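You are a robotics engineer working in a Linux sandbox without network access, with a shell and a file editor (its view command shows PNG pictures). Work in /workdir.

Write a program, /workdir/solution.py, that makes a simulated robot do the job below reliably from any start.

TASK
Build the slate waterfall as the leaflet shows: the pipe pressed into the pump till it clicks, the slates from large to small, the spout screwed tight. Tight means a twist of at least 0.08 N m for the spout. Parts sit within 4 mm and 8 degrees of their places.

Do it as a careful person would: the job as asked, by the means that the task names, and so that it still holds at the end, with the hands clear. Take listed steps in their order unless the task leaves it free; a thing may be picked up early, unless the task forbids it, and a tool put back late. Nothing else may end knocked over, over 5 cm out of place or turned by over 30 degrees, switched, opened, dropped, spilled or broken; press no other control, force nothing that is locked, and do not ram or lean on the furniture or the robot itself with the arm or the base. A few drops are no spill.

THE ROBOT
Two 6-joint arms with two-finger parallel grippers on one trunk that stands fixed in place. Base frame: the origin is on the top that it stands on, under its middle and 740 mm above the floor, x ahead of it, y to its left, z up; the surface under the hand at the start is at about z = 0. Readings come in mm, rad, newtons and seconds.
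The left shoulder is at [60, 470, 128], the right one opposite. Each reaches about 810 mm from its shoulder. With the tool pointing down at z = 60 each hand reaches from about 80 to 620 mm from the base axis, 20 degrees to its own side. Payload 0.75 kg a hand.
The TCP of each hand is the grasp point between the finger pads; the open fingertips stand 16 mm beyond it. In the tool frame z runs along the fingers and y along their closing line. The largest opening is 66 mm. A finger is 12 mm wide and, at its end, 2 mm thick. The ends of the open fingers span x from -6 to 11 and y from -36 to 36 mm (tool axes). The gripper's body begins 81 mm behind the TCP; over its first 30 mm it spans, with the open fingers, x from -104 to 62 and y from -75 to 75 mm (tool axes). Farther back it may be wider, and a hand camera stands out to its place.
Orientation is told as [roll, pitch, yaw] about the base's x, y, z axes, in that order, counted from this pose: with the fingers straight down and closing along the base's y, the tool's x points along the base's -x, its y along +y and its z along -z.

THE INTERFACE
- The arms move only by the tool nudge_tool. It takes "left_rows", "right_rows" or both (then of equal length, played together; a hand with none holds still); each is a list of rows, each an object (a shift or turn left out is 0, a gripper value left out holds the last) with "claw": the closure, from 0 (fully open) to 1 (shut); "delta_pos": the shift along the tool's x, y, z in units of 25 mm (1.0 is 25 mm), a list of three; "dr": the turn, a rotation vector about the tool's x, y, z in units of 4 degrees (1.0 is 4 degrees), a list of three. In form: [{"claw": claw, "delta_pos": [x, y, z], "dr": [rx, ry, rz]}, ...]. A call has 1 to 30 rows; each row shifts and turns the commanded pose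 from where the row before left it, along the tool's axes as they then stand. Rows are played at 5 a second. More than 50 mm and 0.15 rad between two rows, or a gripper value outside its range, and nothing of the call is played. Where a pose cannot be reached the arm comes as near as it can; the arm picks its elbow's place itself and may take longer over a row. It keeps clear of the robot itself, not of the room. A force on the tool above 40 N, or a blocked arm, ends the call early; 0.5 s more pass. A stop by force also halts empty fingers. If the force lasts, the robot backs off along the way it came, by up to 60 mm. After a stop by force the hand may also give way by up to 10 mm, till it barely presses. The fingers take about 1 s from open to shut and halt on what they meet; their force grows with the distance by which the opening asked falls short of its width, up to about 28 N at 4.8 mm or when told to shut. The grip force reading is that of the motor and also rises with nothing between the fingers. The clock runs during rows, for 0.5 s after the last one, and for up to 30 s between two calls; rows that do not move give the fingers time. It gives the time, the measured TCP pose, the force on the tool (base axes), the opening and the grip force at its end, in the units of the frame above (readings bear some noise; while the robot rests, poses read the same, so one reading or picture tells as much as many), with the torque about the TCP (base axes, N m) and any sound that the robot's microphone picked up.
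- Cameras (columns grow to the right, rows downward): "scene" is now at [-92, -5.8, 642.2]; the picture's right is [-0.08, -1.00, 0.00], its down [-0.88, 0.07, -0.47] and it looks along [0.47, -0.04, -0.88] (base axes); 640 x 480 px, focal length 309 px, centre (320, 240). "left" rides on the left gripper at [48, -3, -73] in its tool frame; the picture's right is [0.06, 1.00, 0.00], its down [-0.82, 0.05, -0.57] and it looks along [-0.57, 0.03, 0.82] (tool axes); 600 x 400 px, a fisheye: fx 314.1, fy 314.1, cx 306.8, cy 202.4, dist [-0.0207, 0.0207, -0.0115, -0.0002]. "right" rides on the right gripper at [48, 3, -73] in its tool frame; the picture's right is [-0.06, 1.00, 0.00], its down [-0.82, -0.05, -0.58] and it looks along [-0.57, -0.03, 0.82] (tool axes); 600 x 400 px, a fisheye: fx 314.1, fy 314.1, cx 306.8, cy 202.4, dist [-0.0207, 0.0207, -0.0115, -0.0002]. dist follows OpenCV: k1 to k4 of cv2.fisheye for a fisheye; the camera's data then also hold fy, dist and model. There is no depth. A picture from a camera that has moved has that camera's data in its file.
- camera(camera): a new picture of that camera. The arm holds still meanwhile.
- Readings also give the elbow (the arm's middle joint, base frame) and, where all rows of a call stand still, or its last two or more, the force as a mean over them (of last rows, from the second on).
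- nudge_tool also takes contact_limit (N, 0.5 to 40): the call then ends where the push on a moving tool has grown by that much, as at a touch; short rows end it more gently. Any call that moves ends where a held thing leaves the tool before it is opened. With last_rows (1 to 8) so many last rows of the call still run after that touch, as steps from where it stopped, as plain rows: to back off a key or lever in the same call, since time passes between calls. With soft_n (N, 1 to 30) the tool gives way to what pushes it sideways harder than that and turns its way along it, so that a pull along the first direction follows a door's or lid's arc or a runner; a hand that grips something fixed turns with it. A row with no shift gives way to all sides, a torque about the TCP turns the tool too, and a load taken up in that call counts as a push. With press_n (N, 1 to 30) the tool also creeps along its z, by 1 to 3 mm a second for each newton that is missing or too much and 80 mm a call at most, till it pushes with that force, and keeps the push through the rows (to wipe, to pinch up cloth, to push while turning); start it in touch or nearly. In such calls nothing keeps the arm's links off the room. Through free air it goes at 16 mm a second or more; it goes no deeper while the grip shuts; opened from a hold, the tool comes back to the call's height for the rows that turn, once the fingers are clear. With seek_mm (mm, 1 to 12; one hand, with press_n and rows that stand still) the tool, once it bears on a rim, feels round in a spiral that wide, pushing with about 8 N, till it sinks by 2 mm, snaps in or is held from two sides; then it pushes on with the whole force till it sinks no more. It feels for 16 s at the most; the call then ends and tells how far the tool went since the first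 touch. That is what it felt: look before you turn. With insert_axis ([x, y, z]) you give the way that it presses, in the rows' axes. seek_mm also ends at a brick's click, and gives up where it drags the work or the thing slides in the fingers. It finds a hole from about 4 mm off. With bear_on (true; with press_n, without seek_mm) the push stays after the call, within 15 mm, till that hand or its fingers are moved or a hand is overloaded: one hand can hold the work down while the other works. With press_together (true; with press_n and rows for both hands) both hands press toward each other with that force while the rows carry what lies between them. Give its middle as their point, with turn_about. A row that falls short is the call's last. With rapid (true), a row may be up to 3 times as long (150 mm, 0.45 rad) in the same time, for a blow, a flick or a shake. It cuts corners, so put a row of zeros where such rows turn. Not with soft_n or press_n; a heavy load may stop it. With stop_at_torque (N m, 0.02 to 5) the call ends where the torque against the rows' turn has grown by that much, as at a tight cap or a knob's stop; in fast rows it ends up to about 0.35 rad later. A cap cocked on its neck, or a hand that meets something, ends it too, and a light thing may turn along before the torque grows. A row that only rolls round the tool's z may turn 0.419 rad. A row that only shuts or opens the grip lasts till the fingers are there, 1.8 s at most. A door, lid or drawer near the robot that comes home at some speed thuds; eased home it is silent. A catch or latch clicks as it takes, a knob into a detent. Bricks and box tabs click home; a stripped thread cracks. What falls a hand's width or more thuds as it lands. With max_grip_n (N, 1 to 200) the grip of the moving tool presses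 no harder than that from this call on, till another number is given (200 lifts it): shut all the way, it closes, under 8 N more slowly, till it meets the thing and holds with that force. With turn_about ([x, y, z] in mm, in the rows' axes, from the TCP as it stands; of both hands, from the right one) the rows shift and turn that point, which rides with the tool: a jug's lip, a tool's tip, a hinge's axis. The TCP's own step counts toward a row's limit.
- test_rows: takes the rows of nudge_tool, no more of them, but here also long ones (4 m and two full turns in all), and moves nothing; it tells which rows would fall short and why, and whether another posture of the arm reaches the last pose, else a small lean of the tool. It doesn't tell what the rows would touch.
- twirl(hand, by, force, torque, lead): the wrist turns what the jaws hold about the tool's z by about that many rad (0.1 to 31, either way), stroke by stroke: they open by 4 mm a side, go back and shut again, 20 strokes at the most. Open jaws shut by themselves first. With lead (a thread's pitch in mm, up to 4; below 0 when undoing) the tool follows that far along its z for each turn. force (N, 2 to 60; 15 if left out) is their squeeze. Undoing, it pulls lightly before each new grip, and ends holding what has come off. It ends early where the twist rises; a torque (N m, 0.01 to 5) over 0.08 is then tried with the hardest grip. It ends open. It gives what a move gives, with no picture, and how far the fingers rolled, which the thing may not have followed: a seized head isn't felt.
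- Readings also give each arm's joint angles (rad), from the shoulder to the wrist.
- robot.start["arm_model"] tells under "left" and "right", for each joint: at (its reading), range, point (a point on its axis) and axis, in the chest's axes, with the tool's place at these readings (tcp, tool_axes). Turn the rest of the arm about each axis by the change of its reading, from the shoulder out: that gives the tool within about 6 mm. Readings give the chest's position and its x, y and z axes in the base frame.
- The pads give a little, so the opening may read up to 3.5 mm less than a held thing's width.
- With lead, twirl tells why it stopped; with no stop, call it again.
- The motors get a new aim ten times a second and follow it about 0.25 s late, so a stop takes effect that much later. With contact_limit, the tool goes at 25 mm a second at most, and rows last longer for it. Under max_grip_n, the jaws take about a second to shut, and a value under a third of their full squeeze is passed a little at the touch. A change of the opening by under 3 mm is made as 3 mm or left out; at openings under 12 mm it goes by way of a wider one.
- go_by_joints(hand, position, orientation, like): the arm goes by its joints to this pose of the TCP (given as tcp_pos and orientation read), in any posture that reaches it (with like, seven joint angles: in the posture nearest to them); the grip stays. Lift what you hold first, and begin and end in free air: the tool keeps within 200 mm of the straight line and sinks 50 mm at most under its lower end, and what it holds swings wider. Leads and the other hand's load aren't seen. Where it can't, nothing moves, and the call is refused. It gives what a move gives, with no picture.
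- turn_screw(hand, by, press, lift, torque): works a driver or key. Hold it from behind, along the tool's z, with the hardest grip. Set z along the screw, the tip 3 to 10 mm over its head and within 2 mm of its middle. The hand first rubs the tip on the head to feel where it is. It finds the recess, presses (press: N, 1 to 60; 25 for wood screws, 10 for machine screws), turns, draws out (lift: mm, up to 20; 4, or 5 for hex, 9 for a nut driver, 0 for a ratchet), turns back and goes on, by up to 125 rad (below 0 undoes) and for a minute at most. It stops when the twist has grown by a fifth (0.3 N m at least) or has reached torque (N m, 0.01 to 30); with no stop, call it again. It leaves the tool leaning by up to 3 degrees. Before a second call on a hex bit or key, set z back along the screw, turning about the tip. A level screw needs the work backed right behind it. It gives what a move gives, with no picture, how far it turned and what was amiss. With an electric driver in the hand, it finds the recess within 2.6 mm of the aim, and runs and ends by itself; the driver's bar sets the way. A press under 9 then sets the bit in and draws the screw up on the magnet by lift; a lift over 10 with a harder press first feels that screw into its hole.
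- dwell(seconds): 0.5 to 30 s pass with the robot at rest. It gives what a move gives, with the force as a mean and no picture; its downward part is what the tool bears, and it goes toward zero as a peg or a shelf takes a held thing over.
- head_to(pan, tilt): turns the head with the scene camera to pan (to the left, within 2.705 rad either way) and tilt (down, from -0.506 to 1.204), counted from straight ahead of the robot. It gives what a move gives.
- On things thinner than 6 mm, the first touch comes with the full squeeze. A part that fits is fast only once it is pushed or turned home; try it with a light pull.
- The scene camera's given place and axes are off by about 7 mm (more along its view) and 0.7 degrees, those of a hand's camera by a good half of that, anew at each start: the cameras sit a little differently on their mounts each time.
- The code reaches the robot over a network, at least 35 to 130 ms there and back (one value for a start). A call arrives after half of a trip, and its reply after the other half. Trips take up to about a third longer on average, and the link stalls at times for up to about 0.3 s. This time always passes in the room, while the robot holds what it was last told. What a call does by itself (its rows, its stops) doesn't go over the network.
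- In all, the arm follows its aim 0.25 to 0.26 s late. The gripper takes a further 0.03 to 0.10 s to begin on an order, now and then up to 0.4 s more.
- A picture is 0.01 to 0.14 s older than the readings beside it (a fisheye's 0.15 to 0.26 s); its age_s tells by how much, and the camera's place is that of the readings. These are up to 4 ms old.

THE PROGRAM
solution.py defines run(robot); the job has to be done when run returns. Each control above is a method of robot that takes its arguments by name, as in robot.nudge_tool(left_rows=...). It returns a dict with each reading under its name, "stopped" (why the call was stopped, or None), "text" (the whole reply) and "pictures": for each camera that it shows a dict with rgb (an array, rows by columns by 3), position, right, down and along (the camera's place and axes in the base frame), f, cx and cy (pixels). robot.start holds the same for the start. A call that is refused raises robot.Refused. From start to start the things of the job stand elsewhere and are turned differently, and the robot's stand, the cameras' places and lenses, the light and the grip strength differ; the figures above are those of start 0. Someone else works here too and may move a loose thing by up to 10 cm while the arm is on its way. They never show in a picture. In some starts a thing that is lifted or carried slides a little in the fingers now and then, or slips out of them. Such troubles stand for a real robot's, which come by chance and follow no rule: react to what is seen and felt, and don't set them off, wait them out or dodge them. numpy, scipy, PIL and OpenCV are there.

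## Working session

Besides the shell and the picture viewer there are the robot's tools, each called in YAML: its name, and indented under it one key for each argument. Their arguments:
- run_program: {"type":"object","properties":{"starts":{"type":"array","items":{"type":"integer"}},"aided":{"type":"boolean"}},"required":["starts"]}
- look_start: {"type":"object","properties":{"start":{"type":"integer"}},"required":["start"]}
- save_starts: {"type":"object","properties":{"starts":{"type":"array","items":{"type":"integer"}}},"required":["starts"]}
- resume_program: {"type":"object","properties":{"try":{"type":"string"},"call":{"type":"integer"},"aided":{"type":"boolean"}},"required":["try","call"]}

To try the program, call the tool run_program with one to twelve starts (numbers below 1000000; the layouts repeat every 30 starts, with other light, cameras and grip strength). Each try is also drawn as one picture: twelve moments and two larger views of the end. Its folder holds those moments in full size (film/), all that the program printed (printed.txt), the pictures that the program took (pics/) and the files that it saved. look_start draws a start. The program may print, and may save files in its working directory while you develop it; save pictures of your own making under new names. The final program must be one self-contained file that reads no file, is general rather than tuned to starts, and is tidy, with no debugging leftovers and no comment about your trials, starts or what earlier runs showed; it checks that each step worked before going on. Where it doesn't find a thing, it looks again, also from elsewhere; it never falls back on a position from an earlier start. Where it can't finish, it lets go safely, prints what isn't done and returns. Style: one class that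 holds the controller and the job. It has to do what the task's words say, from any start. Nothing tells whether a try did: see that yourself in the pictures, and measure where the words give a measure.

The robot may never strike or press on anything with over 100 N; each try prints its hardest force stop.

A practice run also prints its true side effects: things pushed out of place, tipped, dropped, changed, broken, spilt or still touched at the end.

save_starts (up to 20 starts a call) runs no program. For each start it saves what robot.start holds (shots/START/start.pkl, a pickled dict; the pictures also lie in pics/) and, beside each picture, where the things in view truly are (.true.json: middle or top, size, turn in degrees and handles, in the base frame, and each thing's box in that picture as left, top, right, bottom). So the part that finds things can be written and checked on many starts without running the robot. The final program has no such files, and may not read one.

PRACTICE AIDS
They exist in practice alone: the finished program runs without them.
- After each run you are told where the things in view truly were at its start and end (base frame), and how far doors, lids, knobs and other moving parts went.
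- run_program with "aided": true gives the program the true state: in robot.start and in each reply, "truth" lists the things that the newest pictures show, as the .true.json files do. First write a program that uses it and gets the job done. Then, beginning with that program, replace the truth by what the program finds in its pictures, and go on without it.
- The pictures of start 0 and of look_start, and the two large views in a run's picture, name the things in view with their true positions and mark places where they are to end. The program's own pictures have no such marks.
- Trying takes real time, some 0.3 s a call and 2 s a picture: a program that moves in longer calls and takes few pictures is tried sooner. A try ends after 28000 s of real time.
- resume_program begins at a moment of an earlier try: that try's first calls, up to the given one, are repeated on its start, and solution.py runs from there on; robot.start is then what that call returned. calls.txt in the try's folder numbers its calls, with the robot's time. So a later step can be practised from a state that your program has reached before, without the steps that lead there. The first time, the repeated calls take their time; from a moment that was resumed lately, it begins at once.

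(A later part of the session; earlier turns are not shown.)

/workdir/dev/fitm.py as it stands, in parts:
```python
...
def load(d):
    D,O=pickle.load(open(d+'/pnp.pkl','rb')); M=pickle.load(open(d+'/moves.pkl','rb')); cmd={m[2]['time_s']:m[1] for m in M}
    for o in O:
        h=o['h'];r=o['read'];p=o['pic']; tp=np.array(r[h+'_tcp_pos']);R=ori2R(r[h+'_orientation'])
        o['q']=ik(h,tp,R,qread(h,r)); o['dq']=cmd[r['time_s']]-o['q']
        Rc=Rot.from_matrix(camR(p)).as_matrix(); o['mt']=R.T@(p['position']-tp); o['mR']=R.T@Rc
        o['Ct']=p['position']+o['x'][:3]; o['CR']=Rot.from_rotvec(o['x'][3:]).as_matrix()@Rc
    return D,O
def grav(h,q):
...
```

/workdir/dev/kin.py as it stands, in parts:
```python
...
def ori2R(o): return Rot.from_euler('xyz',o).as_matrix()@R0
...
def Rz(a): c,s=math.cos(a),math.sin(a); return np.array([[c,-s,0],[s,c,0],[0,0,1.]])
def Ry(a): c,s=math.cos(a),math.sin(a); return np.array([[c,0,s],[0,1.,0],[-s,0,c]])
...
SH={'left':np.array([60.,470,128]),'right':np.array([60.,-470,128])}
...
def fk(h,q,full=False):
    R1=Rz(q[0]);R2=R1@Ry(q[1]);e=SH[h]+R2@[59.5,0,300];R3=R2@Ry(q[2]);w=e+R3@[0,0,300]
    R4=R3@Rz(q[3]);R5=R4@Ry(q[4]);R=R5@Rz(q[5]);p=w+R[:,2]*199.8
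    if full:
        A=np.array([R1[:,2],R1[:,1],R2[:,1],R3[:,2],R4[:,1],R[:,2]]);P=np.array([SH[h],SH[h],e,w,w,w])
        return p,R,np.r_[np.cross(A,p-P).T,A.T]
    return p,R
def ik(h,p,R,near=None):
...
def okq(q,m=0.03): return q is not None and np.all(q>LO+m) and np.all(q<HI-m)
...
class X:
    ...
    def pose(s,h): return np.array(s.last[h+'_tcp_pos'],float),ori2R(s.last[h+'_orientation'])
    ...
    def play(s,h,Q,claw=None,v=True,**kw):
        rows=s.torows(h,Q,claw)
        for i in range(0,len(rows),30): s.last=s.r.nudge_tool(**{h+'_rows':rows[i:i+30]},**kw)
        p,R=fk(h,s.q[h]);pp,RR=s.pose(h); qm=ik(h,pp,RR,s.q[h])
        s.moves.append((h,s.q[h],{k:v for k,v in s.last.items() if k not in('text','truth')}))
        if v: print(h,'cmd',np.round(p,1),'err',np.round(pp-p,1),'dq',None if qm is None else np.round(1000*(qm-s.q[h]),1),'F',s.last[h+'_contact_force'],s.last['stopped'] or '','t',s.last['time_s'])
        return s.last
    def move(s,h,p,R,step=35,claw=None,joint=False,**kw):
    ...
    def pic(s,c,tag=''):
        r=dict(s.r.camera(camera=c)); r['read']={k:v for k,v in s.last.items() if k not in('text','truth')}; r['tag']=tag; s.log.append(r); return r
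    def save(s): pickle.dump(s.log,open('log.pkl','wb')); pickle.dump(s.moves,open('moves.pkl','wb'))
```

run_program:
  starts: [0]

```text
start 0: the program ran to its end; ended at 108 s after 111 calls; force stops 0; side effects: none; picture: runs/009_start0/film.png
truly, at the start (base frame, mm): waterfall basin middle [178.0, 9.0, 28.0], turned 2.0 degrees; cordless pump middle [396.0, 75.0, 17.0], turned -100.0 degrees; filter jacket middle [35.0, 168.0, 13.0], turned -119.0 degrees; basin deck middle [334.0, 295.0, 11.0], turned -90.0 degrees; largest slate middle [189.0, -203.0, 5.0], turned -84.0 degrees; spacer middle [347.0, -129.0, 7.0], turned -92.0 degrees; large slate middle [414.0, -182.0, 5.0], turned -84.0 degrees; spacer middle [355.0, -453.0, 7.0], turned 47.0 degrees; middle slate middle [386.0, -47.0, 5.0], turned 47.0 degrees; spacer middle [357.0, -303.0, 7.0], turned -123.0 degrees; small slate middle [31.0, -131.0, 5.0], turned -117.0 degrees; spacer middle [438.0, -363.0, 7.0], turned -86.0 degrees; smallest slate middle [276.0, -313.0, 5.0], turned 160.0 degrees; plant cup middle [161.0, -342.0, 33.0], turned -166.0 degrees; plant cup middle [349.0, -509.0, 33.0], turned -8.0 degrees; riser pipe middle [158.0, 322.0, 84.0], turned -101.0 degrees
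truly, at the end (base frame, mm): waterfall basin middle [178.0, 9.0, 28.0], turned 2.0 degrees; cordless pump middle [396.0, 75.0, 17.0], turned -100.0 degrees; filter jacket middle [35.0, 168.0, 13.0], turned -119.0 degrees; basin deck middle [334.0, 295.0, 11.0], turned -90.0 degrees; largest slate middle [189.0, -203.0, 5.0], turned -84.0 degrees; spacer middle [347.0, -129.0, 7.0], turned -92.0 degrees; large slate middle [414.0, -182.0, 5.0], turned -84.0 degrees; spacer middle [355.0, -453.0, 7.0], turned 47.0 degrees; middle slate middle [386.0, -47.0, 5.0], turned 47.0 degrees; spacer middle [357.0, -303.0, 7.0], turned -123.0 degrees; small slate middle [31.0, -131.0, 5.0], turned -117.0 degrees; spacer middle [438.0, -363.0, 7.0], turned -86.0 degrees; smallest slate middle [276.0, -313.0, 5.0], turned 160.0 degrees; plant cup middle [161.0, -342.0, 33.0], turned -166.0 degrees; plant cup middle [349.0, -509.0, 33.0], turned -8.0 degrees; riser pipe middle [158.0, 322.0, 84.0], turned -101.0 degrees
1  0.   0.1  0.5  0.8  1.7  0.7 -0.1]
 [-4.3 -2.6 -2.   0.2  0.5  0.7  1.   1.2  1.5  1.7  2.1 -0.9 -1.6]]
servo 1.0 
 [[-0.9  1.2  0.3  0.  -0.8  0.2  0.2  0.1  0.3 -0.1 -0.1  0.3  0.1]
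 [-1.5  0.8 -0.4 -0.8 -1.9 -0.7 -0.6 -0.5 -0.2  1.1  1.2  1.9  1.7]
 [ 5.3  0.3 -2.2 -2.4 -2.6  0.8  1.   1.1  0.8  0.4  0.4  0.4 -0.5]]
servo 1.0 
 [[ 0.1 -2.4 -1.1  0.2  0.9  1.2 -0.1 -0.4 -1.4  0.6  1.1  1.2  0.1]
 [ 2.5 -1.1 -1.8  0.   0.9  1.3 -0.6 -1.  -2.5  0.3  1.5  1.7 -0.1]
 [-5.6 -2.  -1.   2.9  3.5  2.4 -2.4 -2.6 -3.1  3.4  3.9  1.8 -2.1]]
every row is in reach
right hand would fall short: row 1 (row 1: joint 2 at its end (1 is at the shoulder); short by 319.0 mm and 0.0 rad; no clear posture reaches the last pose from here)
cl4 [280.9, -127.9, 18.9] [1.2, 1.8, 2.9] stopped in row 8 (right hand): the force on the tool changed by as much as was asked; the commanded pose now lies on the row's line, as far along as the tool got 70.3 ["stopped in row 8 (right hand): the force on the tool changed by as much as was asked; the commanded pose now lies on the row's line, as far along as the tool got"]
zero [280.8, -128.3, 18.8] [0.7, 1.5, -1.0] None 71.1 []
zero [280.9, -128.9, 18.8] [2.3, 2.2, -0.5] None 72.0 []
zero [280.8, -129.0, 18.8] [1.6, 1.1, 0.3] None 72.8 []
down2 [280.8, -129.1, 18.8] [2.1, 0.4, 0.9] None 73.5 []
down2 [281.0, -129.0, 18.8] [0.2, 0.4, 4.7] None 74.3 []
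down2 [281.0, -129.0, 18.8] [-2.5, -3.8, 13.1] None 75.0 []
down2 [281.0, -129.0, 18.8] [-2.8, -4.8, 14.3] None 75.8 []
down2 [280.9, -129.1, 18.8] [-4.6, -5.5, 18.7] None 76.6 []
up10 [280.3, -129.5, 18.9] [1.7, 1.7, 0.8] None 77.3 []
up10 [277.2, -133.8, 21.8] [0.2, 0.7, -3.3] None 78.1 []
up10 [276.9, -134.1, 32.0] [0.2, 0.1, -2.0] None 78.8 []
press [280.4, -128.3, 18.9] [-6.1, -6.3, 19.0] None 81.4 []
zero [280.4, -128.3, 18.9] [-5.9, -8.0, 17.9] None 82.1 []
zero [280.4, -128.4, 18.9] [-5.6, -6.9, 18.6] None 82.9 []
up10 [280.0, -128.7, 19.0] [2.1, 0.5, 0.5] None 83.7 []
up10 [276.8, -133.6, 22.5] [-0.1, 0.2, -2.7] None 84.4 []
up10 [276.7, -133.9, 31.6] [-0.1, -1.0, -3.5] None 85.2 []
seek [275.3, -136.9, 19.4] [-0.6, 8.7, 5.6] None 103.9 ['the right tool went since the first touch: [-4.8, -8.8, 0.3]']
zero [275.3, -137.1, 19.4] [-0.4, 9.5, 5.6] None 104.7 []
zero [275.4, -137.3, 19.4] [0.9, 8.1, 5.2] None 105.4 []
up10 [278.2, -147.6, 19.3] [1.6, 3.5, -1.9] None 106.2 []
up10 [277.2, -152.2, 26.0] [0.2, 1.1, -3.3] None 106.9 []
up10 [276.5, -153.2, 34.9] [0.6, -0.2, -2.3] None 107.7 []
```

```bash
cd /workdir; head -30 runs/009_start0/printed.txt | cut -c1-400
```

```text
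roll 2 mrad 
 [[  1.3   1.3   1.2   0.8   0.8   0.8   0.6   0.6   0.6   0.6   0.6   0.5   0.5   0.6   0.6   0.6   0.5   0.5   0.4   0.4   0.4   0.3   0.3   0.2   0.2]
 [  0.5   0.4   0.3   0.5   0.4   0.4   0.6   0.6   0.6   0.5   0.5   0.5   0.4   0.7   0.6   0.6   0.6   0.5   0.5   0.5   0.4   0.4   0.3   0.3   0.3]
 [ -1.8  -2.1  -2.2  -2.2  -2.2  -2.2  -2.4  -2.4  -2.4  -2.4  -2.4  -2.4  -2.4  -2.3  -2.3  -2.3  -2.3  -2.3  -2.3  -2.3  -2.3  -2.3  -2.3  -2.3  -2.3]
 [ -6.3  -6.3  -6.3  -5.2  -5.2  -5.2  -4.2  -4.2  -4.2  -4.2  -4.2  -3.1  -3.1  -0.4  -0.4  -0.4  -0.4   0.2   0.2   1.2   2.3   2.3   2.3   2.9   2.9]
 [ -0.5  -0.5  -0.5   1.1   1.1   1.1   2.7   2.7   2.7   2.7   2.7   4.3   4.3   4.8   4.8   4.8   4.8   5.6   5.6   7.2   8.8   8.8   8.8   9.6   9.6]
 [-11.2  -9.2  -9.2  -8.6  -8.6 -10.6 -10.  -14.  -14.  -14.  -14.  -20.4 -20.4 -24.8 -24.8 -24.8 -24.8 -31.5 -31.5 -35.9 -37.4 -37.4 -37.4 -44.1 -44.1]]
servo 0.7 
 [[-0.6  0.6  0.6  0.8  0.8  0.5  0.1 -0.2 -1.  -0.9  0.   0.   0.1]
 [-1.9 -0.3  0.   0.1  0.1  0.2 -0.4 -0.8 -1.3 -1.6  0.1  0.2  0.2]
 [ 6.5  1.7  0.3 -0.3 -1.6 -1.8 -1.8 -2.  -2.5 -0.7  0.9  1.  -0.1]]
servo 0.7 
 [[-2.7 -1.9 -1.  -0.1  0.   0.1  0.2  0.4  0.7  1.   1.7  0.9  0.3]
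 [ 4.4  1.  -0.8 -0.3 -0.2 -0.1  0.   0.1  0.5  0.8  1.7  0.7 -0.1]
 [-4.3 -2.6 -2.   0.2  0.5  0.7  1.   1.2  1.5  1.7  2.1 -0.9 -1.6]]
servo 1.0 
 [[-0.9  1.2  0.3  0.  -0.8  0.2  0.2  0.1  0.3 -0.1 -0.1  0.3  0.1]
 [-1.5  0.8 -0.4 -0.8 -1.9 -0.7 -0.6 -0.5 -0.2  1.1  1.2  1.9  1.7]
 [ 5.3  0.3 -2.2 -2.4 -2.6  0.8  1.   1.1  0.8  0.4  0.4  0.4 -0.5]]
servo 1.0 
 [[ 0.1 -2.4 -1.1  0.2  0.9  1.2 -0.1 -0.4 -1.4  0.6  1.1  1.2  0.1]
 [ 2.5 -1.1 -1.8  0.   0.9  1.3 -0.6 -1.  -2.5  0.3  1.5  1.7 -0.1]
 [-5.6 -2.  -1.   2.9  3.5  2.4 -2.4 -2.6 -3.1  3.4  3.9  1.8 -2.1]]
every row is in reach
right hand would fall short: row 1 (row 1: joint 2 at its end (1 is at the shoulder); short by 319.0 mm and 0.0 rad; no clear posture reaches the last pose from here)
cl4 [280.9, -127.9, 18.9] [1.2, 1.8, 2.9] stopped in row 8 (right hand): the force on the tool changed by as much as was asked; the commanded pose now lies on the row's line, as far along as the tool got 70.3 ["stopped in row 8 (right hand): the force on the tool changed by as much as was asked; the commanded pose now lies on the row's line, as far along as the tool got"]
zero [280.8, -128.3, 18.8] [0.7, 1.5, -1.0] None 71.1 []
zero [280.9, -128.9, 18.8] [2.3, 2.2, -0.5] None 72.0 []
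zero [280.8, -129.0, 18.8] [1.6, 1.1, 0.3] None 72.8 []
down2 [280.8, -129.1, 18.8] [2.1, 0.4, 0.9] None 73.5 []
```

```bash
cd /workdir; cat dev/kin.py > solution.py; cat >> solution.py <<'E'
def run(robot):
    np.set_printoptions(precision=2,suppress=True,linewidth=190)
    x=X(robot); h='right'; rng=np.random.default_rng(0)
    x.move('left',[250,380,280],ori2R([0,0,0]),v=False)
    D=np.array([8,-14,14,12,-12,-10])/1000
    pats={'none':[0],'a':[1.8,-1.6,1.4,-1.2,1,-.8,.6,0],'b':[2.6,-2.3,2,-1.7,1.4,-1.1,.8,0],'c':[1.4,1.4,-1.2,-1.2,1,1,-.8,-.8,.6,.6,-.4,-.4,0],
      'd':[1.6,-1.55,1.5,-1.4,1.3,-1.2,1.1,-1,.9,-.8,.7,-.6,.5,-.4,0],'e':[1.2,-1.1,1,-.9,.8,-.7,.6,-.5,.4,0]}
    for P,R in ((np.array([280,0,170.]),Rz(1.1)@ori2R([0,-0.45,0])),(np.array([280,-250,120.]),Rz(0.3)@ori2R([0,0,0]))):
        x.move(h,P,R,v=False); q0=x.q[h].copy()
        for k,pat in pats.items():
            E=[];Q=[]
            for i in range(7):
                x.move(h,P+rng.normal(0,15,3),Rot.from_rotvec(rng.normal(0,.04,3)).as_matrix()@R,v=False); x.move(h,P,R,v=False)
                x.play(h,[q0+D*a for a in pat],v=False)
                p,RR=x.pose(h); E.append(p-P); Q.append(1000*(ik(h,p,RR,q0)-q0))
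            print(k,'mean',np.mean(E,0),'sd',np.std(E,0),'q',np.mean(Q,0).round(1),np.std(Q,0).round(1))
    x.save()
E
```

```text
(no output)
```

run_program:
  starts: [0]

```text
start 0: the program ran to its end; ended at 343 s after 255 calls; force stops 0; side effects: none; picture: runs/010_start0/film.png
truly, at the start (base frame, mm): waterfall basin middle [178.0, 9.0, 28.0], turned 2.0 degrees; cordless pump middle [396.0, 75.0, 17.0], turned -100.0 degrees; filter jacket middle [35.0, 168.0, 13.0], turned -119.0 degrees; basin deck middle [334.0, 295.0, 11.0], turned -90.0 degrees; largest slate middle [189.0, -203.0, 5.0], turned -84.0 degrees; spacer middle [347.0, -129.0, 7.0], turned -92.0 degrees; large slate middle [414.0, -182.0, 5.0], turned -84.0 degrees; spacer middle [355.0, -453.0, 7.0], turned 47.0 degrees; middle slate middle [386.0, -47.0, 5.0], turned 47.0 degrees; spacer middle [357.0, -303.0, 7.0], turned -123.0 degrees; small slate middle [31.0, -131.0, 5.0], turned -117.0 degrees; spacer middle [438.0, -363.0, 7.0], turned -86.0 degrees; smallest slate middle [276.0, -313.0, 5.0], turned 160.0 degrees; plant cup middle [161.0, -342.0, 33.0], turned -166.0 degrees; plant cup middle [349.0, -509.0, 33.0], turned -8.0 degrees; riser pipe middle [158.0, 322.0, 84.0], turned -101.0 degrees
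truly, at the end (base frame, mm): waterfall basin middle [178.0, 9.0, 28.0], turned 2.0 degrees; cordless pump middle [396.0, 75.0, 17.0], turned -100.0 degrees; filter jacket middle [35.0, 168.0, 13.0], turned -119.0 degrees; basin deck middle [334.0, 295.0, 11.0], turned -90.0 degrees; largest slate middle [189.0, -203.0, 5.0], turned -84.0 degrees; spacer middle [347.0, -129.0, 7.0], turned -92.0 degrees; large slate middle [414.0, -182.0, 5.0], turned -84.0 degrees; spacer middle [355.0, -453.0, 7.0], turned 47.0 degrees; middle slate middle [386.0, -47.0, 5.0], turned 47.0 degrees; spacer middle [357.0, -303.0, 7.0], turned -123.0 degrees; small slate middle [31.0, -131.0, 5.0], turned -117.0 degrees; spacer middle [438.0, -363.0, 7.0], turned -86.0 degrees; smallest slate middle [276.0, -313.0, 5.0], turned 160.0 degrees; plant cup middle [161.0, -342.0, 33.0], turned -166.0 degrees; plant cup middle [349.0, -509.0, 33.0], turned -8.0 degrees; riser pipe middle [158.0, 322.0, 84.0], turned -101.0 degrees
none mean [-0.17 -0.36 -3.61] sd [2.69 1.75 3.72] q [ 2.9  6.   0.7 -9.   2.6  2.5] [ 3.7 13.1 10.3  2.4  5.5  2.9]
a mean [-0.84 -0.54 -2.09] sd [0.77 0.89 0.66] q [ 2.3  3.2 -0.1 -3.8  5.6 -0.6] [2.2 1.5 1.8 2.6 2.5 3.7]
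b mean [-0.6  -1.29 -3.71] sd [0.56 0.68 1.18] q [ 1.   4.3  2.7 -3.   5.4 -0.8] [0.8 2.2 2.8 2.2 2.8 2.6]
c mean [ 0.54 -1.53 -3.64] sd [0.54 0.58 0.92] q [-0.8  7.  -2.5 -4.3 11.2  0.3] [0.8 2.  2.4 2.5 2.1 2.7]
d mean [ 0.66 -1.36 -2.  ] sd [0.64 0.57 1.2 ] q [-1.9  4.9 -4.1 -0.8 11.6 -3.2] [1.1 2.6 3.  2.5 2.7 1.7]
e mean [ 0.96 -1.14 -3.17] sd [0.51 1.   1.92] q [-2.6  7.2 -3.6  0.   9.8 -4.9] [2.1 4.  2.9 2.3 3.9 2.9]
none mean [ 1.76 -1.19 -0.6 ] sd [1.81 1.91 2.36] q [-7.7  3.  -1.2  1.7 -0.4 -7.8] [5.9 6.5 6.8 3.1 1.7 6.9]
a mean [ 1.14 -1.26 -0.16] sd [0.93 0.28 0.49] q [ -8.1   0.7  -0.2   4.5   0.7 -10.7] [2.6 1.7 1.8 2.6 3.2 3. ]
b mean [ 1.36 -1.7  -0.41] sd [0.68 0.8  0.72] q [-10.7   1.3   0.    6.4   1.1 -12.4] [1.6 2.3 2.  1.8 3.7 1.9]
c mean [ 1.79 -2.16 -0.44] sd [0.64 0.65 0.33] q [-11.3   2.6  -1.4   3.9   3.3  -8.9] [1.1 2.3 2.4 1.7 1.7 2.6]
d mean [ 1.6  -1.67 -0.96] sd [0.58 0.62 0.48] q [-11.1   5.5  -2.7   6.2   4.2 -10.4] [0.5 2.2 2.3 1.8 1.8 1.5]
e mean [ 1.19 -1.31 -2.6 ] sd [0.47 0.56 0.98] q [ -9.6   5.8   2.8   6.6  -4.3 -11.8] [1.  1.1 4.  1.1 3.6 2.4]
```

```bash
cd /workdir; cat > dev/fitm2.py <<'E'
import sys; sys.path.insert(0,'dev')
from fitm import *
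names=dict(off=6,cam=6,deck=4,flex=3,bt=3,br=3,len=2,geo=6,sc=1)
def run(d,use):
    D,O=load(d); mt=np.mean([o['mt'] for o in O],0); mR=Rot.from_matrix([o['mR'] for o in O]).mean().as_matrix()
    for o in O: o['g']=grav(o['h'],o['q'])
    c=np.array([*D['centre'][:2],0]); sl={};n=0
    for k in use: sl[k]=slice(n,n+names[k]); n+=names[k]
    def res(x,raw=False):
        g=lambda k:x[sl[k]] if k in sl else np.zeros(names[k]); out=[]
        for o in O:
            q=o['q']+np.radians(g('off')+np.r_[0,g('flex')[:2],g('flex')[2],g('flex')[2],0]*o['g'])
            p,R=fk(o['h'],q); R1=Rz(q[0]);R2=R1@Ry(q[1]);R3=R2@Ry(q[2]);ge=g('geo')
            p=p+g('len')[0]*R2[:,2]+g('len')[1]*R3[:,2]+R1@[ge[0],ge[1],0]+R3@[ge[2],0,0]+R3@Rz(q[3])@[ge[3],ge[4],0]
            C=p+R@(mt+g('cam')[:3]); RC=R@Rot.from_rotvec(np.radians(g('cam')[3:])).as_matrix()@mR
            B=Rot.from_rotvec(np.radians(g('br'))).as_matrix(); C=SH[o['h']]+B@(C-SH[o['h']])+g('bt'); RC=B@RC
            Rd=Rz(math.radians(g('deck')[3])); Ct=c+Rd@(o['Ct']-c)*(1+g('sc')/100)+g('deck')[:3]; Rt=Rd@o['CR']
            dr=Rot.from_matrix(Rt@RC.T).as_rotvec(); out.append(np.r_[Ct-C+np.cross(dr,c-C)*0.6,np.degrees(dr)*2])
        out=np.array(out)
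        if raw: return out
        return np.r_[out.ravel(),x*0.03,g('deck')*[.6,.6,0.05,.6]]
    x=least_squares(res,np.zeros(n)).x; r=res(x,True)
    print(use[3:],'rms %.3f'%r.std(),{k:np.round(x[s],2).tolist() for k,s in sl.items() if k!='cam'})
for d in sys.argv[1:]:
    print(d)
    for use in ([],['bt'],['len'],['br'],['bt','br'],['len','br'],['len','flex'],['len','flex','br'],['len','geo','br','flex','sc']): run(d,['off','cam','deck']+use)
E
python3 dev/fitm2.py runs/006_start{0,22,27}
```

```text
runs/006_start0
[] rms 0.128 {'off': [-0.07, 0.24, -0.54, 0.69, 1.46, -0.5], 'deck': [-1.82, 1.13, 3.5, 0.16]}
['bt'] rms 0.125 {'off': [-0.22, 0.21, -0.49, 0.69, 1.44, -0.5], 'deck': [-0.01, -0.0, 0.88, 0.01], 'bt': [2.47, -0.5, -2.64]}
['len'] rms 0.132 {'off': [-0.07, 0.22, -0.51, 0.69, 1.45, -0.49], 'deck': [-1.35, 0.83, 3.15, 0.14], 'len': [0.4, 0.79]}
['br'] rms 0.115 {'off': [-0.05, 0.08, -0.57, 0.73, 1.47, -0.54], 'deck': [-1.75, 1.08, 3.33, 0.17], 'br': [0.02, 0.2, -0.05]}
['bt', 'br'] rms 0.112 {'off': [-0.12, 0.04, -0.52, 0.72, 1.45, -0.53], 'deck': [-0.01, 0.0, 0.96, 0.01], 'bt': [2.43, -0.42, -2.41], 'br': [0.03, 0.2, -0.12]}
['len', 'br'] rms 0.120 {'off': [-0.05, 0.08, -0.56, 0.73, 1.46, -0.53], 'deck': [-1.28, 0.78, 3.07, 0.16], 'len': [0.55, 0.7], 'br': [0.02, 0.19, -0.05]}
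['len', 'flex'] rms 0.131 {'off': [-0.07, 0.24, -0.61, 0.69, 1.45, -0.49], 'deck': [-1.31, 0.8, 2.62, 0.14], 'len': [0.38, 0.82], 'flex': [-0.0, 0.03, 0.12]}
['len', 'flex', 'br'] rms 0.121 {'off': [-0.05, 0.09, -0.76, 0.74, 1.44, -0.53], 'deck': [-1.15, 0.7, 3.17, 0.15], 'len': [0.61, 0.62], 'flex': [-0.01, 0.05, -0.13], 'br': [0.05, 0.25, -0.05]}
['len', 'geo', 'br', 'flex', 'sc'] rms 0.109 {'off': [-0.04, 0.04, -0.63, 0.71, 1.45, -0.53], 'deck': [-0.03, -0.02, 2.23, 0.18], 'len': [2.14, 2.26], 'geo': [0.14, -0.13, 0.31, -0.26, 0.18, -0.0], 'br': [0.03, 0.18, -0.05], 'flex': [0.01, 0.03, 0.0], 'sc': [0.74]}
runs/006_start22
[] rms 0.165 {'off': [0.12, 0.05, -0.31, -0.39, -0.4, 1.39], 'deck': [2.49, -0.7, 3.85, -0.25]}
['bt'] rms 0.163 {'off': [0.34, 0.08, -0.34, -0.39, -0.4, 1.39], 'deck': [0.01, -0.01, 0.59, -0.03], 'bt': [-3.1, -0.75, -3.19]}
['len'] rms 0.166 {'off': [0.11, 0.04, -0.26, -0.39, -0.43, 1.41], 'deck': [1.27, -0.34, 3.86, -0.26], 'len': [-1.37, -0.95]}
['br'] rms 0.137 {'off': [0.06, -0.3, -0.3, -0.36, -0.4, 1.37], 'deck': [2.44, -0.68, 3.59, -0.25], 'br': [-0.01, 0.38, 0.05]}
['bt', 'br'] rms 0.135 {'off': [0.16, -0.25, -0.34, -0.36, -0.4, 1.37], 'deck': [0.01, 0.0, 0.74, -0.03], 'bt': [-3.06, -0.76, -2.78], 'br': [-0.02, 0.36, 0.17]}
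['len', 'br'] rms 0.142 {'off': [0.05, -0.28, -0.27, -0.36, -0.42, 1.38], 'deck': [1.3, -0.35, 3.75, -0.26], 'len': [-1.17, -0.95], 'br': [-0.02, 0.34, 0.05]}
['len', 'flex'] rms 0.156 {'off': [0.12, -0.44, -0.18, -0.4, -0.41, 1.41], 'deck': [1.0, -0.26, 3.33, -0.26], 'len': [-1.97, -0.05], 'flex': [0.05, 0.04, 0.18]}
['len', 'flex', 'br'] rms 0.134 {'off': [0.05, -0.63, -0.11, -0.35, -0.4, 1.37], 'deck': [1.04, -0.27, 3.92, -0.25], 'len': [-1.64, -0.32], 'flex': [0.04, -0.0, -0.01], 'br': [-0.02, 0.32, 0.05]}
['len', 'geo', 'br', 'flex', 'sc'] rms 0.124 {'off': [0.04, -0.5, -0.12, -0.38, -0.43, 1.35], 'deck': [0.01, 0.03, 4.63, -0.24], 'len': [-2.31, -1.14], 'geo': [-0.56, 0.01, -0.61, 0.24, 0.19, 0.0], 'br': [-0.0, 0.34, 0.05], 'flex': [0.02, -0.01, -0.03], 'sc': [-0.46]}
runs/006_start27
[] rms 0.216 {'off': [1.37, -0.06, -0.09, -3.37, -0.32, 1.96], 'deck': [2.31, -1.24, 3.24, 0.11]}
['bt'] rms 0.215 {'off': [1.26, -0.04, -0.13, -3.36, -0.3, 1.96], 'deck': [0.01, -0.03, 0.48, 0.01], 'bt': [-2.17, 1.88, -2.85]}
['len'] rms 0.213 {'off': [1.35, -0.07, -0.03, -3.37, -0.33, 2.03], 'deck': [1.31, -0.71, 3.12, 0.03], 'len': [-1.7, -0.82]}
['br'] rms 0.119 {'off': [0.65, -0.29, -0.19, -3.22, -0.27, 1.88], 'deck': [2.47, -1.3, 3.01, 0.08], 'br': [-0.17, 0.36, 0.65]}
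['bt', 'br'] rms 0.115 {'off': [0.61, -0.25, -0.25, -3.21, -0.26, 1.87], 'deck': [0.01, -0.0, 0.77, 0.01], 'bt': [-2.43, 1.82, -2.33], 'br': [-0.18, 0.35, 0.61]}
['len', 'br'] rms 0.126 {'off': [0.64, -0.28, -0.18, -3.22, -0.28, 1.89], 'deck': [1.32, -0.7, 3.31, 0.06], 'len': [-1.39, -1.22], 'br': [-0.18, 0.34, 0.64]}
['len', 'flex'] rms 0.179 {'off': [1.41, -0.23, 1.26, -3.44, -0.22, 1.97], 'deck': [1.1, -0.6, 3.86, 0.15], 'len': [-1.27, -0.66], 'flex': [0.01, -0.38, 0.28]}
['len', 'flex', 'br'] rms 0.123 {'off': [0.65, -0.41, 0.14, -3.24, -0.26, 1.88], 'deck': [1.21, -0.64, 3.64, 0.09], 'len': [-1.42, -0.94], 'flex': [0.01, -0.07, 0.01], 'br': [-0.17, 0.31, 0.65]}
['len', 'geo', 'br', 'flex', 'sc'] rms 0.110 {'off': [0.65, -0.41, 0.02, -3.22, -0.22, 1.86], 'deck': [0.0, -0.02, 4.2, 0.09], 'len': [-2.71, -2.41], 'geo': [0.08, 0.05, 0.4, 0.08, -0.12, -0.0], 'br': [-0.16, 0.36, 0.65], 'flex': [0.0, -0.06, -0.07], 'sc': [-0.76]}
```

```bash
cd /workdir; cat dev/kin.py > solution.py; cat >> solution.py <<'E'
CAM={'left':np.array([48,-3,-73.]),'right':np.array([48,3,-73.])}
def run(robot):
    x=X(robot); rng=np.random.default_rng(int(abs(robot.start['left_tcp_pos'][0])*10))
    park={'left':[250,490,300],'right':[250,-490,300]}
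    for h in park:
        p,R=x.pose(h); x.move(h,[min(p[0],330),p[1],max(p[2],270)],R,v=False,joint=True); x.move(h,park[h],ori2R([0,0,0]),v=False,joint=True)
    T=[]
    for pan in (-0.4,0.05,0.5):
        x.last=robot.head_to(pan=pan,tilt=1.0); x.last=robot.dwell(seconds=0.5); T+=x.pic('scene')['truth']
    T=list({(t['name'],tuple(t['centre'])):t for t in T}.values())
    B=[t for t in T if t['name']=='waterfall basin'][0]; pipe=[t for t in T if t['name']=='riser pipe'][0]
    for h in park:
        n=0;tries=0
        near=[t for t in T if np.linalg.norm(np.array(t['centre'][:2])-SH[h][:2])<600]
        while n<12 and tries<20000:
            tries+=1
            D=np.array((B if n<5 else near[rng.integers(len(near))])['centre']); az=math.atan2(D[1]-SH[h][1],D[0]-60)
            RR=Rz(az+rng.uniform(-1.7,1.7))@ori2R([rng.uniform(-.4,.4),rng.uniform(-.3,.6),0])
            al=RR@[-0.57,0,0.82]; c=D+np.r_[rng.uniform(-30,30,2),0]-al*rng.uniform(200,400); p=c-RR@CAM[h]
            q=ik(h,p,RR,x.q[h])
            if not okq(q,0.1) or q[4]<0.5 or abs(q[5]-x.q[h][5])>1.5: continue
            ok=True
            for a in np.linspace(0,1,8):
                pp,R2=fk(h,x.q[h]+(q-x.q[h])*a)
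                P=pp+np.array([[0,0,16],[0,75,-90],[0,-75,-90],[-104,0,-130],[60,0,-75],[0,0,-200]])@R2.T
                if P[:,2].min()<115 or (P[:,0]>430+0.3*P[:,2])[P[:,2]<330].any() or (np.linalg.norm(P[:,:2]-pipe['centre'][:2],axis=1)[P[:,2]<195]<90).any() or np.linalg.norm(P[:,:2],axis=1).min()<130 or np.linalg.norm(P[:,:2]-SH[h][:2],axis=1).min()<130 or abs(pp[1])>650: ok=False
            if ok and x.move(h,p,RR,joint=True,v=False): x.play(h,[x.q[h]]*2,v=False); x.pic(h); n+=1
        p,R=x.pose(h); x.move(h,park[h],ori2R([0,0,0]),v=False,joint=True)
    x.save()
E
```

```text
(no output)
```

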